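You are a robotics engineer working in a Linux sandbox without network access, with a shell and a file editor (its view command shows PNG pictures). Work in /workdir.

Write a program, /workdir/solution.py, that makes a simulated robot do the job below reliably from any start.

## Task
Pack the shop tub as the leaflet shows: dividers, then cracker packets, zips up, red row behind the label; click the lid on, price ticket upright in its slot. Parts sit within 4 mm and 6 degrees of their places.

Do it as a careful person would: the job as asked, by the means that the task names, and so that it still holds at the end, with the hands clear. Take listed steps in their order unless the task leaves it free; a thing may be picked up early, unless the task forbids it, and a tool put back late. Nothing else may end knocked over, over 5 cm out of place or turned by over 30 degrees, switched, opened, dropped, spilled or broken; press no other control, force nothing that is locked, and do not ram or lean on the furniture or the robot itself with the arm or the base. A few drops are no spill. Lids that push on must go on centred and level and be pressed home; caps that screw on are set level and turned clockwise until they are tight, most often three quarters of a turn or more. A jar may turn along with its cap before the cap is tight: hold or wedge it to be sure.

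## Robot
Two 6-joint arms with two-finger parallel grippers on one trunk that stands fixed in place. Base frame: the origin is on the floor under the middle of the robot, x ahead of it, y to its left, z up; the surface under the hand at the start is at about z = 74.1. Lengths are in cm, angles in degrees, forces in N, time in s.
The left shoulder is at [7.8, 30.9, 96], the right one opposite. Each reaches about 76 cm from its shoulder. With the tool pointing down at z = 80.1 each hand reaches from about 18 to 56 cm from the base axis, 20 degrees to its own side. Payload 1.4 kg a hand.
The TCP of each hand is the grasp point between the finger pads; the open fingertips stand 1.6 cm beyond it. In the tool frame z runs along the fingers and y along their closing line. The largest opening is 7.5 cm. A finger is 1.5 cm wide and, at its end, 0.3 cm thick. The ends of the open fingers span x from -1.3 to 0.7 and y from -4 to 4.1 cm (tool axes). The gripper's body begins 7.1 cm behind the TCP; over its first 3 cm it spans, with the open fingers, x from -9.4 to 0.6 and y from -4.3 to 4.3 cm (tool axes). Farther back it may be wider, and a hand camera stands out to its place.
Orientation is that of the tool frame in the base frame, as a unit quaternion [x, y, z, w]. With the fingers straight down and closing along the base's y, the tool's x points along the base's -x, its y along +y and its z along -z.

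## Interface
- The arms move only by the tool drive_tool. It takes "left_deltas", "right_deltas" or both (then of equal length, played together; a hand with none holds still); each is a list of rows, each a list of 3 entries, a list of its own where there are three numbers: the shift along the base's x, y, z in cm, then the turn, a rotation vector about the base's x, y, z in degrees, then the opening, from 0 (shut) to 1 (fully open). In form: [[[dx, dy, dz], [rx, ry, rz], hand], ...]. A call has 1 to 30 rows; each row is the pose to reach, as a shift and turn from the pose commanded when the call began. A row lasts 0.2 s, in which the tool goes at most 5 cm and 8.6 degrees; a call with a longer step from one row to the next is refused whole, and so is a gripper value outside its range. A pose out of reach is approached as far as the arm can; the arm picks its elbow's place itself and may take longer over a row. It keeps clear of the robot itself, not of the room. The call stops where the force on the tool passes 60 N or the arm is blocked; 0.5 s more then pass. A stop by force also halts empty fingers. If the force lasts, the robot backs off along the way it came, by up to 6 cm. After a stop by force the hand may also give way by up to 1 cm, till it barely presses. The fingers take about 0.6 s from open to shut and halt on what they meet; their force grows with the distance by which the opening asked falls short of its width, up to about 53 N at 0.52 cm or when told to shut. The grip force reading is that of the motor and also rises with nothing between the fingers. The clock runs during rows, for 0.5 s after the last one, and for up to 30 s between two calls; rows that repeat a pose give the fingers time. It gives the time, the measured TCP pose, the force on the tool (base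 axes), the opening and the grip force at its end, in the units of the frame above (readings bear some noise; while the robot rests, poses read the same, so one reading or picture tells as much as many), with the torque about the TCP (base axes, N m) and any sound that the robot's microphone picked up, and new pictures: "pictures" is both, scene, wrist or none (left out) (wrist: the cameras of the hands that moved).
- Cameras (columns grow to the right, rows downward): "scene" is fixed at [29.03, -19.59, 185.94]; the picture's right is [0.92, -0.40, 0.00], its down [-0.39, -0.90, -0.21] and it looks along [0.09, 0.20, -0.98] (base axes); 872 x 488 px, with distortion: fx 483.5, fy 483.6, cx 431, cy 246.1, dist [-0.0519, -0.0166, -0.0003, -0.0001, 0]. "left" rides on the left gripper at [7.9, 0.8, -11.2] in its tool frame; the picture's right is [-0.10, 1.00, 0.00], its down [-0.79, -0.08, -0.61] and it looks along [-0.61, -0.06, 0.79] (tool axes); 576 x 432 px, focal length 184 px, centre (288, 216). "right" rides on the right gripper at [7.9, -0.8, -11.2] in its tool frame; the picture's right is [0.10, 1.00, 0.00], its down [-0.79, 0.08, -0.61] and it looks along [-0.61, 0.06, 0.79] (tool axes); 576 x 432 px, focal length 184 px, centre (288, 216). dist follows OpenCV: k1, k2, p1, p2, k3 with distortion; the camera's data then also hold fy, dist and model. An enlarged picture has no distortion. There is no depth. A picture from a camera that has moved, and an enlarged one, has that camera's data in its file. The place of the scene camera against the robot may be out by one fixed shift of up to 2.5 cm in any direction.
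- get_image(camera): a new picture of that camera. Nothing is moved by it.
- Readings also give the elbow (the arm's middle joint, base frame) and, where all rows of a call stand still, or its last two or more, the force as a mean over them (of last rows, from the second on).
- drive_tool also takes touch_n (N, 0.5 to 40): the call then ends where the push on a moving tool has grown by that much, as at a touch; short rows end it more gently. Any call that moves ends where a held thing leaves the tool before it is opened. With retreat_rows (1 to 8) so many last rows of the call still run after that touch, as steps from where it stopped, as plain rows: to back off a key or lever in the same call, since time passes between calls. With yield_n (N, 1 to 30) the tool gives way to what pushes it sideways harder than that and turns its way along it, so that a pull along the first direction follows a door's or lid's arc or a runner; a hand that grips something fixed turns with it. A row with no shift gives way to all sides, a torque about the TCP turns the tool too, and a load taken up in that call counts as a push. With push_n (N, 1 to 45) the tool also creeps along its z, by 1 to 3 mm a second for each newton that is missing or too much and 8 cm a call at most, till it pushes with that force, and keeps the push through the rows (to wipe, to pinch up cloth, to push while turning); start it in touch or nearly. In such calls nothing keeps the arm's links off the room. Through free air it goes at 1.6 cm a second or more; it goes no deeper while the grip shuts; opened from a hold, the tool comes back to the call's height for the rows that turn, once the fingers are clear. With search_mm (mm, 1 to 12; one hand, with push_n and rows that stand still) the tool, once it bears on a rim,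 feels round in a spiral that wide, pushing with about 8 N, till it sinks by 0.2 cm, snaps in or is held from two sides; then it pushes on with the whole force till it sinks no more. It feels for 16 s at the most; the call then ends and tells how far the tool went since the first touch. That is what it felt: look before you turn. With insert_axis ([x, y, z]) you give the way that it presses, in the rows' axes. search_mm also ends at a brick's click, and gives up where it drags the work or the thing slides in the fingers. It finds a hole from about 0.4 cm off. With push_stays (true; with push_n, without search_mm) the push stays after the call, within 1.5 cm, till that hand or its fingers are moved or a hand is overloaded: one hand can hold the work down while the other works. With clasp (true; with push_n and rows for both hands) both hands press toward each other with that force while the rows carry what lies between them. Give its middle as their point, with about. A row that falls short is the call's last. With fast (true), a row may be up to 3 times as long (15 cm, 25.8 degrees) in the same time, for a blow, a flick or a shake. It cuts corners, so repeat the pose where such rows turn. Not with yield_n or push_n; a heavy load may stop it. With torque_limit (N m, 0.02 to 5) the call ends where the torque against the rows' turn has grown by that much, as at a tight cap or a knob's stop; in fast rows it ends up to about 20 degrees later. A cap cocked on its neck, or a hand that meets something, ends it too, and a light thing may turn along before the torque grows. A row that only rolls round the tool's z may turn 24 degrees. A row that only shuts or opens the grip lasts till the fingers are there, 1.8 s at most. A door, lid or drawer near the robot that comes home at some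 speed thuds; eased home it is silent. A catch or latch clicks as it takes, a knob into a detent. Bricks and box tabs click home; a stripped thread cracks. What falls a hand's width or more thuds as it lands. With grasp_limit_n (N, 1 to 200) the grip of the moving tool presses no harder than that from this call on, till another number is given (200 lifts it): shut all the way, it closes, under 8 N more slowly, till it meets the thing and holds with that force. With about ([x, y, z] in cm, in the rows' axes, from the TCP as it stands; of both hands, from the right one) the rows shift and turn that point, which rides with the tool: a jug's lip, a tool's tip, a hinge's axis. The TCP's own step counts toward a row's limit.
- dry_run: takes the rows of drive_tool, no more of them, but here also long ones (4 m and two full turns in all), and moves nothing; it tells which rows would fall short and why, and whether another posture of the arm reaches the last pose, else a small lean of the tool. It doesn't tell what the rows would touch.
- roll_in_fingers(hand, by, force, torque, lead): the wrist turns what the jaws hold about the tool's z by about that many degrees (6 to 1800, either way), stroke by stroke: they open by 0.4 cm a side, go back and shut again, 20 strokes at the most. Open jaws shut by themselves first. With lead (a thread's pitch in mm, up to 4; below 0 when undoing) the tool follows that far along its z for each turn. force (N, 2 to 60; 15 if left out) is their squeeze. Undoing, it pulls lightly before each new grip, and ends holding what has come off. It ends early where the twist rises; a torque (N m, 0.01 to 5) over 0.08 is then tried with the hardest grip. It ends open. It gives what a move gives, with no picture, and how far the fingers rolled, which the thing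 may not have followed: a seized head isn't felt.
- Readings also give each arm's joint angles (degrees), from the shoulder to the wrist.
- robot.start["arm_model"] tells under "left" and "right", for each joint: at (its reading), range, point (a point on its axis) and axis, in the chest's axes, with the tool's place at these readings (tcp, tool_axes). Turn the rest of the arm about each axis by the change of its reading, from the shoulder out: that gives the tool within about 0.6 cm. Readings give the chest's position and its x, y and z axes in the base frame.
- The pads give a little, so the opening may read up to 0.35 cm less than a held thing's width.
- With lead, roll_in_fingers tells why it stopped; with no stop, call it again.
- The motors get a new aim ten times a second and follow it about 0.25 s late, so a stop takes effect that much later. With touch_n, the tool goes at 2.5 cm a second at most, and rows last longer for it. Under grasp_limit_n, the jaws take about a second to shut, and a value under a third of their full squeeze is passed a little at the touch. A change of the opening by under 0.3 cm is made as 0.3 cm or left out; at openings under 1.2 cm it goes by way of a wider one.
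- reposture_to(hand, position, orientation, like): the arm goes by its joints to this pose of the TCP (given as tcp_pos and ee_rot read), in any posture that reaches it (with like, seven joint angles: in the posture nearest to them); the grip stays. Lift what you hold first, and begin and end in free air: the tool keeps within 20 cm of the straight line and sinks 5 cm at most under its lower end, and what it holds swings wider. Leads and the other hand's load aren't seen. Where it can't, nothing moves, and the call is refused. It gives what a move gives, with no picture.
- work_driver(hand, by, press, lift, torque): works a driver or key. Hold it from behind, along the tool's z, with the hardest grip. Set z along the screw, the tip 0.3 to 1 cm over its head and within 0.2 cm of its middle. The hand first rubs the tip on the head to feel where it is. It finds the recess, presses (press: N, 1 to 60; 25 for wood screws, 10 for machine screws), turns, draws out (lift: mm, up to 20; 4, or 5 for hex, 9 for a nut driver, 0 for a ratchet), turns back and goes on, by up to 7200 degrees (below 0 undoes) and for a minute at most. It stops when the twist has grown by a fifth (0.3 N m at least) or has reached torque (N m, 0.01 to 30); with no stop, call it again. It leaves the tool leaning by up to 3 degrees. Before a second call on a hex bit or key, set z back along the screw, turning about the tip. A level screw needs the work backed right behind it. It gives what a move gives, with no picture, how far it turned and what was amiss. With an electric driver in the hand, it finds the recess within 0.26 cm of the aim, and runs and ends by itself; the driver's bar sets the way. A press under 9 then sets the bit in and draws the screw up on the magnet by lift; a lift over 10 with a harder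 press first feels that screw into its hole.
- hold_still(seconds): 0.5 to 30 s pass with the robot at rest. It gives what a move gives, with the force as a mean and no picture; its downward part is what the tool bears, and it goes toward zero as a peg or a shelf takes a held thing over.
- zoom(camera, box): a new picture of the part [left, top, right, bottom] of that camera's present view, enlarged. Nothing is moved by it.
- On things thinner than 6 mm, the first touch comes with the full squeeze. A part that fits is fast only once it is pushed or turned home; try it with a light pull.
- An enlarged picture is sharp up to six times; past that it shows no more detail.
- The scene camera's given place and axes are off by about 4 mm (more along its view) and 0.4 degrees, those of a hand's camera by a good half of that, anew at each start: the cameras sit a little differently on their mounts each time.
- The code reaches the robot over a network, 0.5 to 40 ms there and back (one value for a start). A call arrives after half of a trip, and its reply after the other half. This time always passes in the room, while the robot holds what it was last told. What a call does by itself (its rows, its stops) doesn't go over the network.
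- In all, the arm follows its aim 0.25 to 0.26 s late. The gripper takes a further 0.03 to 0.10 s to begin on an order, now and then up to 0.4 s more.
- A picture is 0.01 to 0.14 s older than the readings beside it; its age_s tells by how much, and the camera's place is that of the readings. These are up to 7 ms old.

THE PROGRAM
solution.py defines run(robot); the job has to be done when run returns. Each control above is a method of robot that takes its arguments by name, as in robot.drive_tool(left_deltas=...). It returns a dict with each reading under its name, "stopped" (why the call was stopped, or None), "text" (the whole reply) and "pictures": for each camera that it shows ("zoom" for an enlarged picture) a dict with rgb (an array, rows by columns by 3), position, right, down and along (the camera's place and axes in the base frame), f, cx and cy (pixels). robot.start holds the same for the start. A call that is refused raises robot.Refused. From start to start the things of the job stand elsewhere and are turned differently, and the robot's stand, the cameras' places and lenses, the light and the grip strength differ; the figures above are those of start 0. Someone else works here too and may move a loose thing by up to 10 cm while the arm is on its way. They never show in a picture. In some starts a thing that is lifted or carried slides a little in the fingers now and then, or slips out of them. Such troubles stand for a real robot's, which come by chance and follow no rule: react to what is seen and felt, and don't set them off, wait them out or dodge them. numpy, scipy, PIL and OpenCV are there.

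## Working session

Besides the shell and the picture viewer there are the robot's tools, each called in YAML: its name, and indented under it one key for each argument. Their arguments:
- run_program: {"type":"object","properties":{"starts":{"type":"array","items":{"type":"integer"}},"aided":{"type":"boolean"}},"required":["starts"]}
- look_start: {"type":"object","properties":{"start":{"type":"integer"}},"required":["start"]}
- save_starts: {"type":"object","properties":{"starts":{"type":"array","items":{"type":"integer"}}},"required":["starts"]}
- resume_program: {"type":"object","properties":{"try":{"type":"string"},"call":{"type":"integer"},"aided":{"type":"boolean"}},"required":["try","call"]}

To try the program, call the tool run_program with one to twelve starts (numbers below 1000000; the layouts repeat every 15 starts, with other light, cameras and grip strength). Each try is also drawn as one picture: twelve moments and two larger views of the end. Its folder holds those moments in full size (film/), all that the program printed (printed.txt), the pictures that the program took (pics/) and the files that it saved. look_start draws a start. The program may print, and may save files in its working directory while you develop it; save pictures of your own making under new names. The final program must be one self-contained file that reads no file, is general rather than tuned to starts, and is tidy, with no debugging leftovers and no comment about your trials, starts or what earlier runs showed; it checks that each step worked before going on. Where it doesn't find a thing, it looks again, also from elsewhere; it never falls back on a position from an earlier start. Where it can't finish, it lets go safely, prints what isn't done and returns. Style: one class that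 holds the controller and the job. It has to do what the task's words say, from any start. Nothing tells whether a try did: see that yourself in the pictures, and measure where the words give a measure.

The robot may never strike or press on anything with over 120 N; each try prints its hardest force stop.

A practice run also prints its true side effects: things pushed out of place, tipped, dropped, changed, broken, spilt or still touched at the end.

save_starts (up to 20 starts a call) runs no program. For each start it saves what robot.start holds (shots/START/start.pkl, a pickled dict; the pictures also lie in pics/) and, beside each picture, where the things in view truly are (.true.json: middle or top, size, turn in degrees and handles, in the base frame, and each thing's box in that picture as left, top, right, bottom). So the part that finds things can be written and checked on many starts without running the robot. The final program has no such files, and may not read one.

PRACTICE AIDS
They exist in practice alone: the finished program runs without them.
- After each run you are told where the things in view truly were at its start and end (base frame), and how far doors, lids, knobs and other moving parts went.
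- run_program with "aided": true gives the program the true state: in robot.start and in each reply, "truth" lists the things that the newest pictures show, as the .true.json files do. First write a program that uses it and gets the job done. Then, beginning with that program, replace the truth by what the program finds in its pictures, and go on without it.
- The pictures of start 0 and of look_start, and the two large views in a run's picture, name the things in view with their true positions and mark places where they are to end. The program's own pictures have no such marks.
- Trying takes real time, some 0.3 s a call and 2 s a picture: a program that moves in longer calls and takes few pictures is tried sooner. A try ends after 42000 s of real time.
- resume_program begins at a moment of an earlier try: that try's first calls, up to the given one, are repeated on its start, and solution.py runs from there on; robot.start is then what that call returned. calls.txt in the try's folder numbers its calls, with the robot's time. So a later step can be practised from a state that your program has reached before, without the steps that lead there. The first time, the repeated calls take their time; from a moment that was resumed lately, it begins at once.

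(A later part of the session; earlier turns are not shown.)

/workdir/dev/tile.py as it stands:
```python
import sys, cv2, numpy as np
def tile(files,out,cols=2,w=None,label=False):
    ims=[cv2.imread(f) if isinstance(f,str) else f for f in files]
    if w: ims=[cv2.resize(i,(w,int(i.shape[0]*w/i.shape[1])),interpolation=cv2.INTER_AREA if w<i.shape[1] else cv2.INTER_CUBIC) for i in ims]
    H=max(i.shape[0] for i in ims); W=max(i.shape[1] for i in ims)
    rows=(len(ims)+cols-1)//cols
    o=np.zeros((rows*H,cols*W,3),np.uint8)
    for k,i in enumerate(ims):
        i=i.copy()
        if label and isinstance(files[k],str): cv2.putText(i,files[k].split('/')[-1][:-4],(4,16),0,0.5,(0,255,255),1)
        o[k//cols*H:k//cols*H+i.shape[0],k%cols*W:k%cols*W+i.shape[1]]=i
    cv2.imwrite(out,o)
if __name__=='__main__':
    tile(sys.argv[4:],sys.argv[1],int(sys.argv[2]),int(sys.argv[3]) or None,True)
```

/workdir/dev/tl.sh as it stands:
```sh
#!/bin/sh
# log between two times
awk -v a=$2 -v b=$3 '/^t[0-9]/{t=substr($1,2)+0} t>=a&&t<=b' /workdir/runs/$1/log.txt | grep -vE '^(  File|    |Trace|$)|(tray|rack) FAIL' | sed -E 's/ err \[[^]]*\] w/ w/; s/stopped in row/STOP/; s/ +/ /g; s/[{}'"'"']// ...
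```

```bash
cd /workdir && sh dev/tl.sh 141_start192 1425 1450 | grep -v " v2" | head -14; for r in 191 188 189; do grep "made out ticket" runs/141_start$r/log.txt | sed -E 's/ +/ /g; s/# made out ticket //; s/flip.*//' | head -20 | tr '\n' ';'; echo; done; grep "truth err" runs/141_start191/log.txt | tail -1 | cut -c1-200; python3 dev/tile.py /tmp/t.jpg 4 480 runs/141_start191/o{320,322,324,326,328,330,332,334}.jpg
```

```text
t1428.7 l [26.35 -17.44 85.84] w 2.05 g 0.1 F [0. 2.5 -0.7]
#TEXT left hand out of reach, approached as far as the arm can: row 3 (row 3: the arm would meet the other arm; short by 1.8 cm an
t1433.6 l [26.17 -17.72 80.9 ] w 2.05 g 0.1 F [-0.3 0.2 0.3] touch_n: 10
t1437.6 l [27.57 -18.1 77.65] w 2.05 g 0.1 F [-0.8 1.9 0.9] touch_n: 10
#TEXT left hand out of reach, approached as far as the arm can: row 4 (row 4: the arm would meet the robots body; short by 0.6 cm 
t1439.3 l [28.12 -18.04 77.12] w 2.05 g 0.0 F [0.2 0.7 -0.1] touch_n: 8
t1441.6 l [28.03 -18. 88.03] w 2.05 g 0.0 F [-0.2 0.9 -0.6]
t1447.5 l [27.96 25.1 105.9 ] w 1.06 g 0.1 F [0.6 -0.4 0.4]
v 327 [34. 0. 87.7] yaw -89 tilt 9 M 0.77 ;v 335 [34.1 -0.3 88.7] yaw -89 tilt 18 M 0.53 ;v 341 [34. 0.1 87.9] yaw -89 tilt 9 M 0.75 ;v 349 [34. -0.1 88.9] yaw -89 tilt 18 M 0.50 ;v 357 [34. 1. 88.8] yaw -87 tilt 14 M 0.44 ;v 365 [27.6 1.1 80.8] yaw 136 tilt 83 M 0.46 ;v 373 [28.1 -1.5 81.1] yaw 63 tilt 82 M 0.54 ;v 381 [66.9 20.6 79.1] yaw 115 tilt 50 M 0.15 ;v 389 [37.5 -9. 75.5] yaw -177 tilt 174 M 0.61 ;v 397 [33.4 -0. 87.2] yaw -88 tilt 173 M 0.61 ;v 405 [33.5 -0.1 88.1] yaw -88 tilt 3 M 0.63 ;v 413 [33.6 -0.3 88. ] yaw -90 tilt 29 M 0.47 ;v 419 [33.5 -0.1 88.7] yaw -89 tilt 159 M 0.49 ;v 427 [33.5 0.1 86.9] yaw -88 tilt 8 M 0.67 ;v 435 [34.4 -1. 86.9] yaw -175 tilt 91 M 0.45 ;v 443 [37.4 9.6 78.7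] yaw -38 tilt 104 M 0.44 ;v 451 [27.7 -2.8 81. ] yaw -157 tilt 88 M 0.52 ;v 459 [64.5 18.5 79.1] yaw -43 tilt 62 M 0.15 ;v 467 [ 62.4 -27.3 77.1] yaw -135 tilt 125 M 0.63 ;v 473 [ 70.6 -17. 76.7] yaw 56 tilt 60 M 0.22 ;
v 348 [41.9 31.3 77.1] yaw -123 tilt 179 M 0.90 ;v 356 [41.8 31.4 78.6] yaw -125 tilt 4 M 0.72 ;v 364 [41.8 31.3 78.6] yaw -124 tilt 3 M 0.78 ;v 372 [41.9 31.2 77.5] yaw -124 tilt 174 M 0.66 ;v 380 [42.1 31.3 78.2] yaw -123 tilt 4 M 0.55 ;v 386 [41.9 31.3 77.5] yaw -124 tilt 174 M 0.65 ;v 394 [41.7 31.5 78.4] yaw -123 tilt 3 M 0.79 ;v 400 [41.7 31.2 77.6] yaw -124 tilt 174 M 0.68 ;v 408 [41.6 31.1 77.2] yaw -123 tilt 179 M 0.89 ;v 416 [41.7 31.3 77.4] yaw -124 tilt 179 M 0.82 ;
v 452 [38.9 19.9 77.3] yaw -126 tilt 5 M 0.83 ;v 460 [39.1 19.9 77.4] yaw -125 tilt 7 M 0.67 ;v 468 [39. 20. 77.] yaw -127 tilt 4 M 0.88 ;v 476 [38.9 20. 77. ] yaw -126 tilt 4 M 0.91 ;v 487 [38.8 20.2 76.9] yaw -127 tilt 176 M 0.66 ;v 495 [38.7 20.2 77.3] yaw -128 tilt 175 M 0.66 ;v 501 [38.7 20.2 77. ] yaw -127 tilt 5 M 0.87 ;v 509 [38.6 20. 77.1] yaw -127 tilt 5 M 0.83 ;
# truth err [-128.6   -0.1  -10. ] yaw -87.0 tilt 7 [(34.2, 0.4, 85.8, -87.0, 7)]
```

View /tmp/t.jpg

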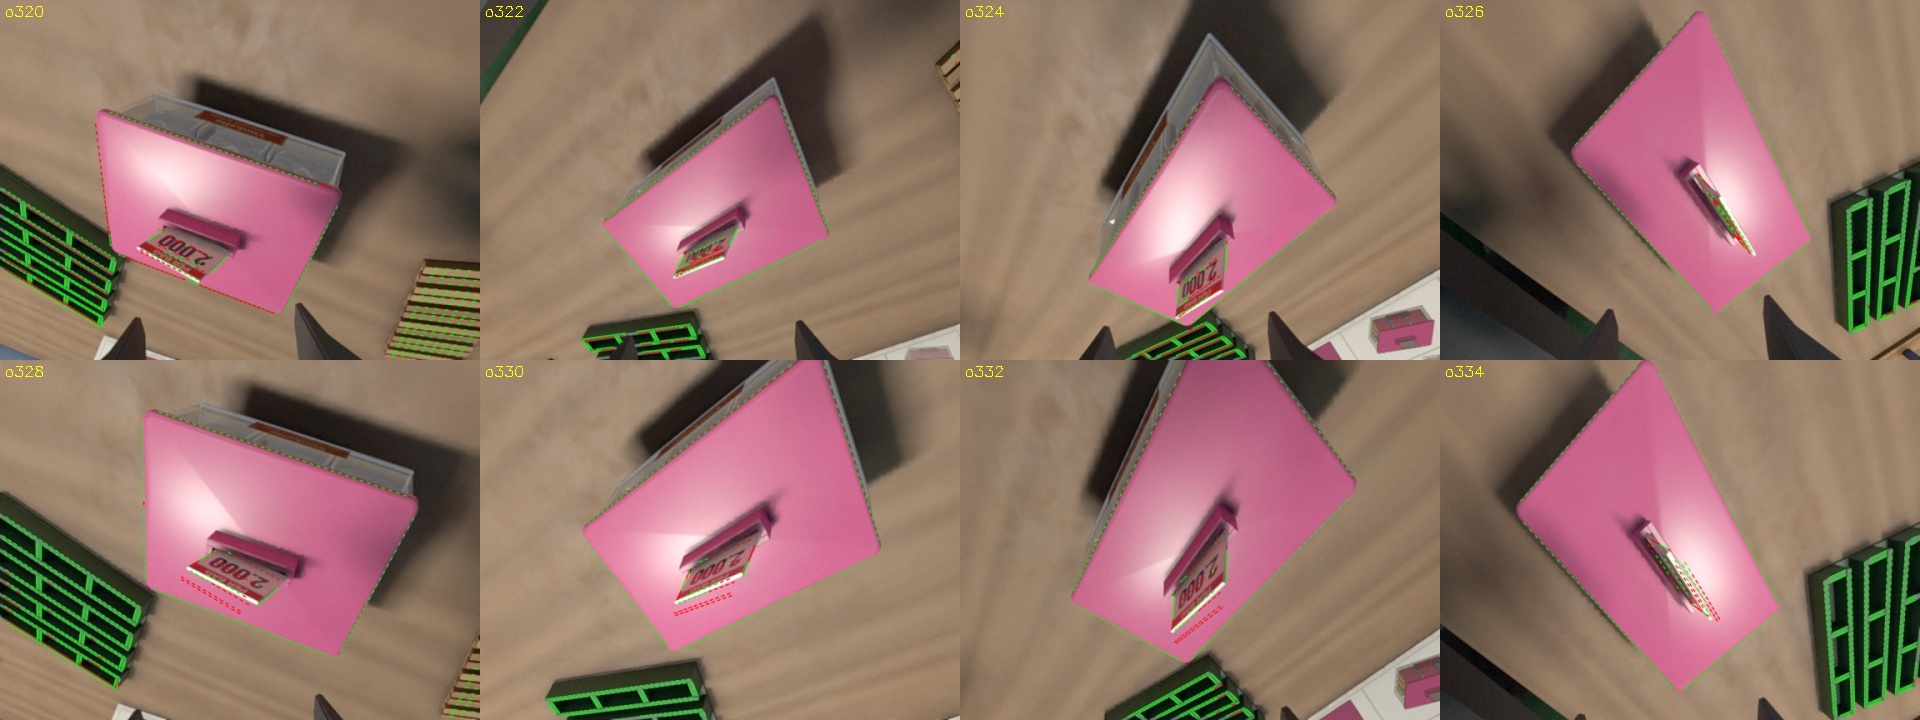

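```bash
cd /workdir && grep -n "^def sift" -A75 src/c_vision.py
```

```text
250:def sift(views, space, edges, last, count):
251-    """The likeliest poses of a flat thing that has fallen from the last known one, each both ways up."""
252-    rng, tint = np.random.default_rng(0), int(edges[0, TINT])
253-    points = edges[edges[:, TINT] == tint, POINT]
254-    half = np.ptp(points, axis=0) / 2
255-    thin, last = half.argmin(), last @ shift(*points.max(0) - half)
256-    corners = np.insert([(-1, -1), (1, -1), (1, 1), (-1, 1), (-1, -1)], thin, 0, axis=1) * half
257-    rim = np.vstack([np.linspace(start, end, 11)[1::2] for start, end in zip(corners, corners[1:])])
258-    face, depth = np.vstack([.75 * rim, .35 * rim[1::3]]), .8 * half * (np.arange(3) == thin)
259-    sheet = Record(rim=rim, faces=np.vstack([face + depth, face - depth]), last=apply(last, rim))
260-    for view in views:
261-        view.maps = direction_maps(view, tint, int(np.clip(.45 * view.focal / (view.eye[2, 3] - ORIGIN[2]), 2, 9)))
262-    pool = [poses[np.argsort(-rate_sheets(views, space, sheet, poses))[:100]]
263-            for poses in scatter(rng, space, half, last)]
264-    poses = np.vstack(pool)
265-    rates = rate_sheets(views, space, sheet, poses)
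266-    for stride in np.geomspace(.8, .15, 60):
267-        tried = poses + stride * sigmas(.65, 10) * rng.normal(size=poses.shape)
268-        gain = np.maximum(rate_sheets(views, space, sheet, tried) - rates, 0)
269-        poses[gain > 0], rates = tried[gain > 0], rates + gain
270-    best = []
271-    for pose in map(twist, poses[np.argsort(-rates)]):
272-        if len(best) < count and all(cdist(apply(pose, corners), apply(other, corners)).min(0).max() > 1.5
273-                                     for other in best):
274-            best.append(pose)
275-    return [pose @ turn(U, over) @ shift(*half - points.max(0)) for pose in best for over in (0, 180)]
276-
277-
278-def fit_skin(points, pose, spread, width):
279-    """Draws a packet's skin to the points near it; gives the pose, its spread and the points' number."""
280-    expected, prior = pose, np.linalg.inv(spread)
281-    for _ in range(4):
282-        local = apply(inverse(pose), points)
283-        heights = local @ SKIN.equations[:, :3].T + SKIN.equations[:, 3]
284-        miss, normal = heights.max(1), SKIN.equations[heights.argmax(1), :3]
285-        slope, near = np.c_[normal, np.cross(local, normal)], np.exp(-(miss / width) ** 2)
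286-        information = slope.T @ (slope * near[:, None]) / (12 * width ** 2) + prior
287-        pull = slope.T @ (near * miss) / (12 * width ** 2) - prior @ untwist(inverse(expected) @ pose)
288-        pose = pose @ twist(np.linalg.solve(information, pull))
289-    return pose, np.linalg.inv(information), near.sum()
290-
291-
292-def fit_all(views, points, shape, pose):
293-    """Fits a model to points on its skin and to views, the fullest first; a merit of 1 is a clear find."""
294-    def fullness(view):
295-        return np.linalg.det(np.cov(project(view, apply(inverse(view.eye) @ pose, shape.edges[:, POINT])).T))
296-
297-    for size in (1., .7, .45, .3):
298-        spread, agreed, shown = np.diag(sigmas(.6 * size, 6 * size) ** 2), 0., 15. * len(views)
299-        pose, spread, covered = fit_skin(points, pose, spread, .2 + size / 3)
300-        for view in sorted(views, key=fullness, reverse=True):
301-            found = fit(view, shape, inverse(view.eye) @ pose, spread)
302-            pose, spread = view.eye @ found.pose, np.linalg.inv(np.linalg.inv(spread) + found.information)
303-            spread += np.diag(sigmas(.07, .25) ** 2)
304-            agreed, shown = agreed + found.agreed, shown + found.shown
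305-    return Record(pose=pose, merit=1.4 * agreed / shown + covered / 400)
```

```bash
cd /workdir; wc src/*.py; du -sh /workdir; ls runs | tail -20; cat src/e_job.py
```

```text
   145    632   4797 src/a_geo.py
   171   1396   9971 src/b_shapes.py
   305   2249  17188 src/c_vision.py
   469   2974  26065 src/d_core.py
   896   5999  51240 src/e_job.py
    16     31    262 src/z_end.py
  2002  13281 109523 total
7.3G	/workdir
134_start181
135_start177
136_start178
137_start181
138_start182
138_start183
138_start184
138_start185
138_start186
138_start187
139_start183
140_start182
141_start188
141_start189
141_start190
141_start191
141_start192
141_start194
142_start194
143_start194

    # ------------------------------------------------------------ survey

    def prepare_job(self):
        def upright(length, width, height):
            return -length, length, -width, width, 0, height

        def plate(name, make, length, height):
            return self.new_thing(name, make(), upright(length, PLATE.half, height), enough=.5, arm=self.left,
                                  shapes=(make(), make(False)), wrinkled=False, post=SIDE_POST,
                                  bite=-.3, opening=2.1, widths=(EMPTY, .3), release=1.2, squeeze=200, rolls=9)

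        def packet(shape):
            return self.new_thing('packet', shape, upright(PACKET.width, PACKET.half, PACKET.height), enough=.5,
                                  arm=self.right, shapes=(shape, shape), wrinkled=True, post=FRONT_POST,
                                  bite=1., opening=2.4, widths=(-1, .21), release=1., squeeze=12, rolls=6)

        self.tub = self.new_thing('tub', tub_model(), upright(TUB.length, TUB.width, TUB.height), enough=.55)
        self.rack = self.new_thing('rack', rack_model(), (-RACK.length, RACK.length, -8.4, 5.9, 0, RACK.height),
                                   [(0, RACK.pitch), (1.5, 0)], enough=.45)
        self.tray = self.new_thing('tray', tray_model(), upright(10.45, 8.85, TRAY.height),
                                   [(0, TRAY.row), (TRAY.pitch, 0)], enough=.42)
        self.lid = self.new_thing('lid', lid_model(), upright(LID.length, LID.width, LID.top), arm=self.left,
                                  shapes=[lid_model()] * 2, wrinkled=False, post=SIDE_POST,
                                  bite=.1, opening=3., widths=(1., 2.1), release=2.6, squeeze=200, rolls=21)
        self.ticket = plate('ticket', ticket_model, TICKET.width, TICKET.height)
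        self.shorts = [plate('short divider', short_model, PLATE.short, PLATE.height) for _ in range(2)]
        self.longs = [plate('long divider', long_model, PLATE.long, PLATE.height) for _ in range(3)]
        self.packets = [packet(packet_model()) for _ in range(12)]
        for slot, part in enumerate([self.ticket, *self.shorts, *self.longs], -3):
            part.home = self.rack, shift(0, slot * RACK.pitch, RACK.foot)
            self.assume(part, *part.home, sigmas(.05, .3))
        for k, part in enumerate(self.packets):
            part.home = self.tray, shift((k % 3 - 1) * TRAY.pitch, (k // 3 - 1.5) * TRAY.row, TRAY.foot)
            part.settled = False
            self.assume(part, *part.home, sigmas(.1, 1.))
        for thing in (self.tub, self.rack, self.tray, self.lid):
            self.assume_standing(thing, shift(-100, 0))
            thing.origin = None
        self.site = None

    def other(self, arm):
        return self.left if arm is self.right else self.right

    def parts_of(self, stand):
        return [part for part in self.things if part.parent is stand]

    def near(self, thing, pose, length, angle):
        return (np.abs(untwist(inverse(pose) @ self.pose(thing))) < sigmas(length, angle)).all()

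    def park(self, arm, post=SIDE_POST):
        """Takes a hand out of the other's way, to where its camera overlooks the packing place."""
        x, y, z, yaw, pitch = post
        pose = shift(x, y * arm.side, z) @ tool(yaw * arm.side, pitch)
        if np.linalg.norm(self.pose(arm)[:3, 3] - pose[:3, 3]) > 3:
            self.travel(arm, pose, None if self.carried(arm) else 1.2)

    def discover(self, arm, thing, middle, extent, yaws=np.arange(-145, -34, 6.)):
        """Finds a thing somewhere round middle, from one lookout after another."""
        for aside, yaw, pitch, distance in ((0, 0, 20, 42), (8, 20, 25, 38), (-8, -20, 25, 38), (0, 0, 40, 42)):
            point = np.array([middle[0] - 3, middle[1] + aside, ORIGIN[2]])
            poses = (self.vantage(arm, point, self.bearing(arm, point) / 2 + yaw, pitch + more, 0, distance + more / 2)
                     for more in range(0, 31, 5))
            if self.lookout(arm, poses) and self.find(arm, thing, middle, extent, yaws):
                return
        raise Setback('the %s was not found' % thing.name)

    def overlook(self, arm, pose, yaw, pitch, roll, distance):
        """Takes a camera over a place, from the side that yaw gives, leaning as the reach asks."""
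        point = apply(pose, (0, -1, 3))
        bearing = self.bearing(arm, point)
        poses = (self.vantage(arm, point, bearing + yaw, pitch + more * np.cos(yaw * DEG),
                              roll - more * np.sin(yaw * DEG), distance + more / 4) for more in range(0, 31, 5))
        return self.lookout(arm, poses)

    def calibrate(self, arm, thing):
        """Looks at a thing from several sides, which brings out the arm's hidden errors."""
        for side in ((0, 25, 0, 30), (60, 10, -15, 27), (0, 15, 15, 28), (-65, 10, 20, 28), (-20, 35, -15, 36)):
            if self.overlook(arm, self.pose(thing), *side):
                self.locate(arm, thing)

    def sample_tints(self, view):
        """How much redder and bluer each packet's filled shoulder is than its empty top, times a weight, and that."""
        u, w = np.mgrid[-1.6:1.65:.1, 5.5:8.15:.1].reshape(2, -1)
        picture, samples = np.log(cv2.GaussianBlur(view.rgb, (0, 0), 1.2) + 5), np.zeros((12, 3))
        tints = picture[..., ::2] - picture[..., 1:2]
        for sample, packet in zip(samples, self.packets):
            pose = inverse(self.eye(view.arm)) @ self.pose(packet)
            eye = inverse(pose)[:3, 3] - (0, 0, 6.5)
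            points = apply(pose, np.c_[u, np.sign(eye[1]) * np.minimum((8.3 - w) / 2.4, .9), w])
            spots = project(view, points)
            clear = ((spots > 2) & (spots < np.array(picture.shape[1::-1]) - 3)).all(1)
            self.cover(view, packet)
            for cover, blocks in view.covers:
                clear &= ~hidden(apply(inverse(cover), points), inverse(cover)[:3, 3], blocks + (-.2, .2))
            shoulder, top = (tints[tuple(spots[clear & zone].round().astype(int).T[::-1])]
                             for zone in (w < 6.95, w > 7.45))
            if min(len(shoulder), len(top)) > 30:
                facing = max(abs(eye[1]) / np.linalg.norm(eye) - .15, 0)
                sample[:] = np.r_[shoulder.mean(0) - top.mean(0), 1] * facing * len(shoulder) / len(u)
        return samples

    def sort_packets(self):
        """Tells the packets' colours, three of each, from as many looks as it takes to set them clearly apart."""
        arm, tray, looks, clarity = self.right, self.tray, [], 0
        for yaw, pitch, distance in ((0, 25, 34), (-20, 15, 32), (20, 35, 36), (25, 15, 30), (-25, 30, 34)):
            facing = heading(self.pose(tray)) + 90 - self.bearing(arm, self.pose(tray)[:3, 3])
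            if clarity < 1 and self.overlook(arm, self.pose(tray), facing + yaw, pitch, 0, distance):
                self.locate(arm, tray)
                shoulders = [apply(self.pose(packet), (0, 0, 7)) for packet in self.packets]
                looks.append(self.sample_tints(self.photograph(arm, shoulders, 3.)))
            if len(looks) < 3:
                continue
            red, blue, weight = np.sum(looks, axis=0).T
            depth, hue = (np.hypot(red, blue) + 1e-9) / (weight + 1e-6), np.arctan2(-blue, red) / DEG
            white, rest = np.split(np.argsort(depth), [3])
            rest = rest[np.argsort(hue[rest])]
            for k, colour in zip([*rest, *white], np.repeat(COLOURS, 3)):
                self.packets[k].name = colour + ' packet'
            clarity = min(*np.diff(hue[rest])[2::3] / (7, 30), np.log(depth[rest].min() / depth[white].max()) / .4,
                          weight.min() / .05)
        if clarity < .3:
            raise Setback('the packets\' colours could not be told')

    def survey(self):
        for arm in self.arms:
            self.park(arm)
        self.discover(self.right, self.tray, (50, -27), (14, 22))
        self.calibrate(self.right, self.tray)
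        self.sort_packets()
        self.park(self.right)
        self.discover(self.left, self.rack, (50, 32), (16, 24))
        self.calibrate(self.left, self.rack)
        self.discover(self.left, self.lid, (70, 35), (17, 21))
        self.discover(self.left, self.tub, (55, 0), (12, 20))
        self.seek(self.right, self.tub)

    def seek(self, arm, thing):
        """Searches for a thing round its last known place, first without moving."""
        pose = self.pose(thing)
        around = pose[:2, 3], (12, 12), heading(pose) + SWING
        if not self.find(arm, thing, *around):
            self.park(self.other(arm))
            self.discover(arm, thing, *around)

    def locate(self, arm, thing, *beside):
        """Looks at a standing thing again, and at those beside; searches for it if it is no longer where it was."""
        view = self.photograph(arm, self.extent(thing, *beside))
        if not self.track(view, thing):
            return self.seek(arm, thing)
        for other in beside:
            self.track(view, other)

    # ------------------------------------------------------------ shifting things on the table

    def approach(self, arm, stand, choose, rise, opening):
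        """Hovers over the grasp that choose() gives in the frame of stand, until a look confirms it."""
        for _ in range(5):
            grasp = choose()
            if grasp is None:
                raise OutOfReach('the %s is out of reach' % stand.name)
            before = self.pose(stand) @ grasp
            self.travel(arm, self.above(arm, before, rise), opening)
            hover = self.pose(arm)
            self.locate(arm, stand)
            moved = untwist(inverse(before) @ self.pose(stand) @ grasp) / sigmas(1, 6)
            stayed = np.linalg.norm(self.pose(arm)[:3, 3] - hover[:3, 3]) < 1.5
            if np.linalg.norm(moved) < 1 and stayed and self.reaches(arm, self.pose(stand) @ grasp):
                return grasp
        raise Setback('the %s does not stay in its place' % stand.name)

    def descend(self, arm, target, touch=12):
        """Comes down on a pose from straight above; returns by how much it was stopped short."""
        over = shift(z=2.5) @ target
        self.glide(arm, over if self.reaches(arm, over) else self.above(arm, target, 2.5))
        for _ in range(3):
            self.glide(arm, target, touch_n=touch)
            short = self.pose(arm)[2, 3] - target[2, 3]
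            if short > -.15 and (short < .3 or arm.force[2] > 4):
                break
        return short

    def berth(self, stand, *poses):
        """How far a stand would stay from the other things on its way through the poses."""
        points = box_points(stand.hull)
        way = [blend(a, b, part) for a, b in zip(poses, poses[1:]) for part in np.linspace(.15, 1, 7)] or poses
        return self.room(np.vstack([apply(pose, points) for pose in way]), stand, *self.parts_of(stand)).min()

    def detours(self, stand, goal):
        """Poses by way of which a stand may slide to goal, those that keep clear of the other things first."""
        start = self.pose(stand)
        ahead, aside = (goal - start)[:2, 3]
        poses = [blend(start, goal, .5), shift(y=aside) @ start, shift(ahead) @ start]
        poses += [shift(x, y) @ blend(start, goal, part) for part in (0, .5) for x in (-3, -7) for y in (0, -3, 3)]
        return sorted(poses, key=lambda pose: -min(self.berth(stand, start, pose, goal), 1.5))

    def first_grip(self, arm, stand, grasps, opening, *poses):
        """The first grasp that the arm reaches with the stand at each pose, clear of the other things."""
        probes, own = self.probes(arm, opening), self.parts_of(stand) if stand is self.tub else []
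        for grasp in grasps:
            if (all(self.reaches(arm, pose @ grasp, shift(z=1.5) @ pose @ grasp) for pose in poses)
                    and self.headroom(apply(poses[0] @ grasp, probes), stand, *own) > .15):
                return grasp
        return None

    def slide(self, arm, stand, goal, grasps, opening):
        """Takes a stand by a wall and slides it to goal, round whatever is in the way."""
        self.park(self.other(arm))
        grasp = self.approach(arm, stand, lambda: self.first_grip(arm, stand, grasps, opening, self.pose(stand), goal),
                              max(12 - grasps[0][2, 3], 5), opening)
        start = self.pose(stand)
        stand.origin = start if stand.origin is None else stand.origin
        if all(self.descend(arm, start @ grasp @ shift(y=aside)) > .5 for aside in (0, .3, -.3, .6, -.6)):
            self.lift(arm, 3, 7)
            return
        detour = next((pose for pose in self.detours(stand, goal) if self.reaches(arm, pose @ grasp)), start)
        self.set_grip(arm, 0, grasp_limit_n=30)
        with suppress(Setback):
            self.glide(arm, *(shift(z=.3) @ pose @ grasp for pose in (start, detour, goal)), goal @ grasp, pace=1.)
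        self.set_grip(arm, opening)
        self.assume_standing(stand, self.pose(arm) @ inverse(grasp), 1., 6.)
        self.lift(arm, 3, 9)
        self.locate(arm, stand)

    def slide_tub(self, goal):
        """Slides the tub by an end wall or by its lid's ridge, with the hand that stands more upright there."""
        tub, options = self.tub, []
        aside, depth = (-.5, -.3) if any(part.wrinkled for part in self.parts_of(tub)) else (0, .7)
        for arm in self.arms:
            grasps = [shift(-arm.side * (TUB.length - .1), v, TUB.height - depth) @ tool(90, pitch)
                      for pitch in range(15, 51, 5) for v in (aside, aside - TUB.row)]
            if self.lid.parent is tub:
                grasps = [shift(z=LID.seat + LID.top) @ tool(flip, pitch) for pitch in (15, 30) for flip in (0, 180)]
            grasp = self.first_grip(arm, tub, grasps, 2.6, shift(1.) @ self.pose(tub), goal)
            if grasp is not None and not self.carried(arm):
                options.append((grasp[2, 2], arm, grasps))
        if not options:
            raise OutOfReach('the tub is out of reach')
        _, arm, grasps = min(options, key=lambda option: option[0])
        self.slide(arm, tub, goal, grasps, 2.6)
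        self.locate(self.other(arm), tub)

    def fetch_tub(self):
        """Brings the tub to a place where both hands reach all of it."""
        if self.site is None:
            self.site = max((on_table(x, y) @ turn(W, -90) for x in (37, 35.5, 34) for y in (-1, 1, -3)),
                            key=lambda pose: min(self.berth(self.tub, pose), 3.5))
< truncated lines 277-659 >
        points, middle = apply(pose, box_points(part.hull, 1.)), apply(pose, part.hull.mean(1))

        def cramp(way):
            far = min(np.hypot(*(middle + way - arm.chain.points[0])[:2]) for arm in self.arms) - 45
            room = self.room(points + way + 3 * W, part, exact=True)
            return np.square(np.maximum(3 - room, 0)).mean() + max(far, 0) / 10

        def suits(arm, tip):
            ends = [shift(*share * way) @ pose @ tip.grasp for share in (.5, 1)]
            return self.reaches(arm, *ends) and all(self.risk(part, end, 0) < 1.5 for end in ends)

        for _ in range(14):
            way = min((way + (x, y, 0) for x, y in product((0, -.5, .5), repeat=2)), key=cramp)
        if np.linalg.norm(way) < .9:
            return False
        back = -way / np.linalg.norm(way)
        spots = (apply(pose, np.unique(box_points(part.hull * [[1], [0], [1]], 2.), axis=0)) + middle) / 2
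        spots = [(spot + (part.hull[1, 1] + .6) * W, 1 + np.linalg.norm(spot - middle + back) / 2) for spot in spots]
        if points[:, 2].min() < ORIGIN[2] + .6:
            behind = middle + (((points - middle) @ back).max() + 1.5) * back
            spots.append((np.r_[behind[:2], ORIGIN[2] + 1], 0))
        tips = [Record(grasp=inverse(pose) @ shift(*spot) @ tool(yaw, pitch) @ shift(z=-TIP), opening=0., prise=[],
                       cost=cost + pitch / 100 + tool(yaw)[:3, 0] @ back / 4)
                for spot, cost in spots for yaw in range(-120, 121, 30) for pitch in (5, 30, 45)]
        risk, arm, tip = self.safest(part, pose, tips, suits)
        if risk < 1.5:
            self.close_in(arm, part, tip)
            part.source = self.drag(arm, self.pose(part) @ tip.grasp, way) @ pose
        return risk < 1.5

    def close_in(self, arm, part, hold):
        """Brings a hand to just short of its hold on a fallen part, looking on the way."""
        self.travel(arm, self.above(arm, self.pose(part) @ hold.grasp @ shift(z=-4), 7), hold.opening)
        for back in (4, 2):
            view = self.photograph(arm, self.extent(part), 5.)
            for thing in (self.tray, self.rack, self.tub, part):
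                self.track(view, thing)
            self.glide(arm, self.pose(part) @ hold.grasp @ shift(z=-back), touch_n=10)

    def pick_up(self, arm, part, hold):
        """Takes a fallen part. A packet is only squeezed once the fingers have felt that they hold its thin zip."""
        self.close_in(arm, part, hold)
        self.track(self.photograph(arm, self.extent(part)), part)
        pose = self.pose(part)
        self.glide(arm, pose @ hold.grasp @ shift(z=-1.2), pose @ hold.grasp, touch_n=8, pace=.4)
        if hold.flat and abs(pose[2, 1]) > .99:
            self.press(arm, 4, 16)
        if (inverse(pose @ hold.grasp) @ self.pose(arm))[2, 3] > -.6:
            self.glide(arm, *(pose @ step for step in hold.prise), pace=.4)
            if self.seize(arm, part, hold.held, hold.squeeze, hold.widths) and self.by_top(part):
                self.set_grip(arm, 0, grasp_limit_n=part.squeeze)
        self.lift(arm, 10, 11)
        self.park(arm)

    def by_top(self, part):
        return np.isclose(part.grasp[2, 3], part.hull[2, 1] + part.bite) and part.parent.width < part.widths[1]

    def meeting(self, part, giver, held, openings, hover):
        """Where the other hand best takes a held part by its top: the joints' margin, the part's pose, the grasp."""
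        taker, options = self.other(giver), [(-1, None, None)]
        holding = apply(held, np.vstack([hand_points(opening) for opening in openings]))
        taking = hand_points(part.opening)
        needed = np.where(taking[:, 2] > -2, .4, 1.9) + .3 * len(openings)
        top = shift(z=part.hull[2, 1] + part.bite)
        grasps = [top @ tool(flip, pitch) for pitch in (15, 25, 5) for flip in (0, 180)]
        grasps = [grasp for grasp in grasps if (cdist(holding, apply(grasp, taking)) > needed).all()
                  and self.facing(taker, hover, grasp) is not None]

        def ease(arm, pose):
            if apply(pose, (-4.4, 0, -20))[1] * arm.side < 7 or pose[2, 2] > .2:
                return -1
            sets = [self.joints_for(arm, pose @ shift(z=-back)) for back in (0, 8)]
            return min(-1 if joints is None else np.abs(arm.limits.T - joints).min() for joints in sets)

        for quaternion in np.random.default_rng(0).normal(size=(1500 * bool(grasps), 4)):
            pose = frame(from_quaternion(quaternion), (44, 0, ORIGIN[2] + 23)) @ shift(*-part.hull.mean(1))
            giving = ease(giver, pose @ held)
            options += [(min(giving, ease(taker, pose @ grasp)), pose, grasp) for grasp in grasps if giving > 0]
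        return max(options, key=lambda option: option[0])

    def home_in(self, arm, part, grasp):
        """Brings a hand onto a part in the other one, by its own camera alone; tells whether it saw the part."""
        self.travel(arm, self.pose(part) @ grasp @ shift(z=-8), part.opening)
        self.loosen(part, sigmas(.4, 2), shift(*part.hull.mean(1)))
        away, seen = -np.sign(apply(inverse(self.pose(arm)) @ self.pose(part.parent), -10 * W)[1]), 0
        for aside, back in ((10, 8), (5, 7), (0, 5), (0, 2.5)):
            target = self.pose(part) @ grasp @ shift(0, away * aside, -back)
            if self.reaches(arm, target):
                self.glide(arm, target, pace=1.)
                seen += self.track(self.photograph(arm, self.extent(part), 2.), part)
        if seen > 1:
            self.glide(arm, *(self.pose(part) @ grasp @ shift(z=-back) for back in (2, 0)), pace=.6)
        return seen > 1

    def hand_over(self, part, hover):
        """Passes a plate to the other hand, which takes it by its top; tells whether that worked."""
        giver, taker = part.parent, self.other(part.parent)
        for _ in range(5):
            _, pose, grasp = self.meeting(part, giver, inverse(self.in_hand(part)), [giver.width], hover)
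            if pose is None:
                break
            self.park(taker)
            self.travel(giver, pose @ inverse(self.in_hand(part)))
            self.track(self.photograph(giver, self.extent(part), 4.), part)
            if not self.near(part, pose, 2, 15):
                continue
            if self.home_in(taker, part, grasp) and self.seize(taker, part, grasp, part.squeeze, (EMPTY, .8)):
                self.set_grip(giver, giver.width + 1.4)
                self.glide(giver, self.pose(giver) @ shift(z=-7), pace=1.)
                return True
            self.glide(taker, self.pose(taker) @ shift(z=-7), pace=1.)
            self.jolt(part)
        return False

    def set_down(self, arm, handy=lambda pose: True):
        """Lays what a hand holds on a free spot of the table, if possible so that it lies handy there."""
        part = self.carried(arm)
        if part is None:
            return
        probes, held = self.probes(arm, arm.width + 1.5), self.in_hand(part)
        axis = np.abs(held[2, :3]).argmax()
        level = frame(Rotation.align_vectors([W], [held[:3, axis] * np.sign(held[2, axis])])[0].as_matrix())
        hand = tool(roll=0 if axis == 1 or self.by_top(part) else 35) @ level  # on its edge, it is to tip over
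        hand = shift(z=-apply(hand, probes)[:, 2].min()) @ hand
        body = apply(held, box_points(part.hull))
        targets = [on_table(x, y) @ turn(W, yaw) @ hand
                   for yaw, x, y in product(range(0, 360, 30), (32, 40, 48), range(-18, 25, 6))]
        targets = [pose for pose in targets if self.reaches(arm, pose, pose @ shift(z=-5))] or targets
        targets = [pose for pose in targets if self.room(apply(pose, probes)).min() > 1.5] or targets
        targets.sort(key=lambda pose: -min(self.room(apply(pose, body)).min(), 4) - pose[0, 3] / 20)
        target = next((pose for pose in targets if handy(self.laid_flat(part, pose @ held))), targets[0])
        self.park(self.other(arm), FAR_POST)
        self.travel(arm, self.above(arm, target, 6))
        self.descend(arm, target, 6)
        self.set_grip(arm, arm.width + 1.5)
        self.lose(part)
        self.glide(arm, target @ shift(z=-3.5), pace=.6)
        self.lift(arm, 2, 8)

    def recover(self, part, place, hover, slack):
        """Gets a fallen part into a hand that can bring it to hover; tells whether it has fallen into its place."""
        def suits(arm, hold):
            if hold.top:
                return self.facing(arm, hover, hold.held) is not None
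            if not part.wrinkled and (arm.name, id(hold)) not in passable:
                passable[arm.name, id(hold)] = self.meeting(part, arm, hold.held, hold.widths, hover)[0] > 5
            return part.wrinkled or passable[arm.name, id(hold)]

        holds, passable = [*self.top_holds(part), *(() if part is self.lid else self.side_holds(part))], {}
        sure = [hold for hold in holds if hold.cost < (1.5 if hold.flat else 1.2)]
        for count in range(8):
            if self.is_arm(part.parent):
                if self.by_top(part) or not part.wrinkled and self.hand_over(part, hover):
                    part.fallen, part.shape = False, part.shapes[0]
                    self.fetch_tub()
                    return False
                self.set_down(part.parent, lambda pose: self.safest(part, pose, sure, suits)[0] < 1)
            self.hunt(part)
            for goal in (place, place @ turn(W, 180)):
                if (self.miss(part, goal) < slack).all() and part is not self.lid:
                    part.fallen, part.shape = False, part.shapes[0]
                    self.assume(part, self.tub, goal, sigmas(.15, 1.5))
                    return True
            risk, arm, hold = self.safest(part, self.pose(part), holds, suits)
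            if risk > 1.5 and count < 5 and (self.make_room(part) or (risk > 8 or count % 2) and self.nudge(part)):
                continue
            if risk < 25:
                hold.cost += .7
                self.pick_up(arm, part, hold)
        raise Setback('the %s has fallen and could not be picked up' % part.name)

    # ------------------------------------------------------------ the job

    def set_divider(self, plate, place):
        stages = [stage(TUB.height + .5, (.12, .2, .4), (2, 1.2, 1.5)),
                  stage(PLATE.height + .7, (.1, .1, .4), (2, 1, 1)), stage(.6, (.3, .25, .4), (3, 2, 2))]
        self.insert(plate, place, stages, sigmas((.35, .35, .3), (5, 2.5, 3)))

    def set_packet(self, colour, number, place):
        packet = [packet for packet in self.packets if packet.name.startswith(colour)][number]
        if packet.parent is self.tray and self.least_roll(packet, shift(.5) @ self.pose(packet)) > packet.rolls:
            self.bring_tray(packet)
        stages = [stage(TUB.height + .5, (.2, .2, .5), (2, 2, 3)),
                  stage(PLATE.height + .7, (.12, .25, .4), (2, 1.5, 3)), stage(.8, (.4, .4, .5), (3, 3, 4))]
        self.insert(packet, place, stages, sigmas((.4, .4, .4), (5, 5, 6)))

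    def click(self, arm):
        """Presses the lid harder and harder until it is heard to snap on."""
        for force in (15, 25, 35, 45, 45):
            if 'snap' not in self.heard:
                self.press(arm, force, 12)
        self.relax(arm, 3.5)
        self.loosen(self.tub, sigmas((.8, .8, 0), (0, 0, 3)))
        return 'snap' in self.heard

    def close_lid(self):
        lid, tub = self.lid, self.tub
        if lid.parent is None and not lid.fallen:
            self.park(self.right)
            self.discover(self.left, lid, self.pose(lid)[:2, 3], (12, 12), heading(self.pose(lid)) + SWING)
            self.bring_lid()
        self.heard = ''
        stages = [stage(2.5, (.2, .2, .5), 1.5), stage(.9, (.1, .1, .25), (.8, .6, .5))]
        self.insert(lid, shift(z=LID.seat), stages, sigmas((.7, .7, .4), (5, 5, 3)), self.click)
        self.things = [thing for thing in self.things if thing is not lid]
        tub.shape, tub.hull[2, 1] = placed(lid.shape, shift(z=LID.seat), tub.hull), LID.seat + LID.top
        self.loosen(tub, sigmas((.2, .2, .12), (.1, .1, .5)))

    def set_ticket(self):
        """Dips one corner into the slot and brings it up to the slot's end, so that the other corner fits in."""
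        depth = LID.top - LID.floor
        stages = [stage(depth + 1.2, (.2, .2, .4), (2, 1.5, 1.5)),
                  stage(depth + .75, (.12, .08, .2), (2, 1.5, .8), -.3, 8),
                  stage(depth - .25, (.5, .25, .2), (3, 4, 1.5), .2, 8), stage(.4, (.3, .25, .4), 3)]
        self.insert(self.ticket, shift(z=LID.seat + LID.floor), stages, sigmas((.35, .35, .35), (5, 4, 4)))

    def put_back(self, stand, move):
        for _ in range(3):
            if stand.origin is None or self.near(stand, stand.origin, 2, 15):
                return
            move(stand.origin)
        raise Setback('the %s is not back in its place' % stand.name)

    def steps(self):
        floor = shift(z=TUB.floor)
        yield 'finding the things', self.survey
        yield 'fetching the tub', self.fetch_tub
        for plate, u in zip(self.shorts, (TUB.groove, -TUB.groove)):
            yield 'short divider', partial(self.set_divider, plate, floor @ shift(u) @ turn(W, 90))
        for plate, v in zip(self.longs, (TUB.row, 0, -TUB.row)):
            yield 'long divider', partial(self.set_divider, plate, floor @ shift(0, v))
        for row, colour in enumerate(COLOURS):
            for number in range(3):
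                place = floor @ shift((1 - number) * TUB.cell, (row - 1.5) * TUB.row)
                yield colour + ' packet', partial(self.set_packet, colour, number, place)
        yield 'tray back in its place', partial(self.put_back, self.tray, self.slide_tray)
        yield 'lid', self.close_lid
        yield 'ticket', self.set_ticket
        yield 'rack back in its place', partial(self.put_back, self.rack, self.slide_rack)
        for arm in self.arms:
            yield arm.name + ' hand clear', partial(self.park, arm)

    def attempt(self, step):
        """Does a step, afresh after a setback; returns the last setback if it never worked."""
        for _ in range(3):
            try:
                return step()
            except (Setback, self.robot.Refused) as trouble:
                setback = trouble
        return setback

    def give_up(self):
        for arm in self.arms:
            for move in (partial(self.lift, straight=5, rise=10), self.set_down, self.park):
                with suppress(Setback, self.robot.Refused):
                    move(arm)

    def work(self):
        steps = list(self.steps())
        for count, (_, step) in enumerate(steps):
            setback = self.attempt(step)
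            if setback is not None:
                self.give_up()
                print('Stopped: %s. Not done: %s.' % (setback, ', '.join(name for name, _ in steps[count:])))
                return
        print('The tub is packed, its lid is on and the ticket stands in its slot.')
```

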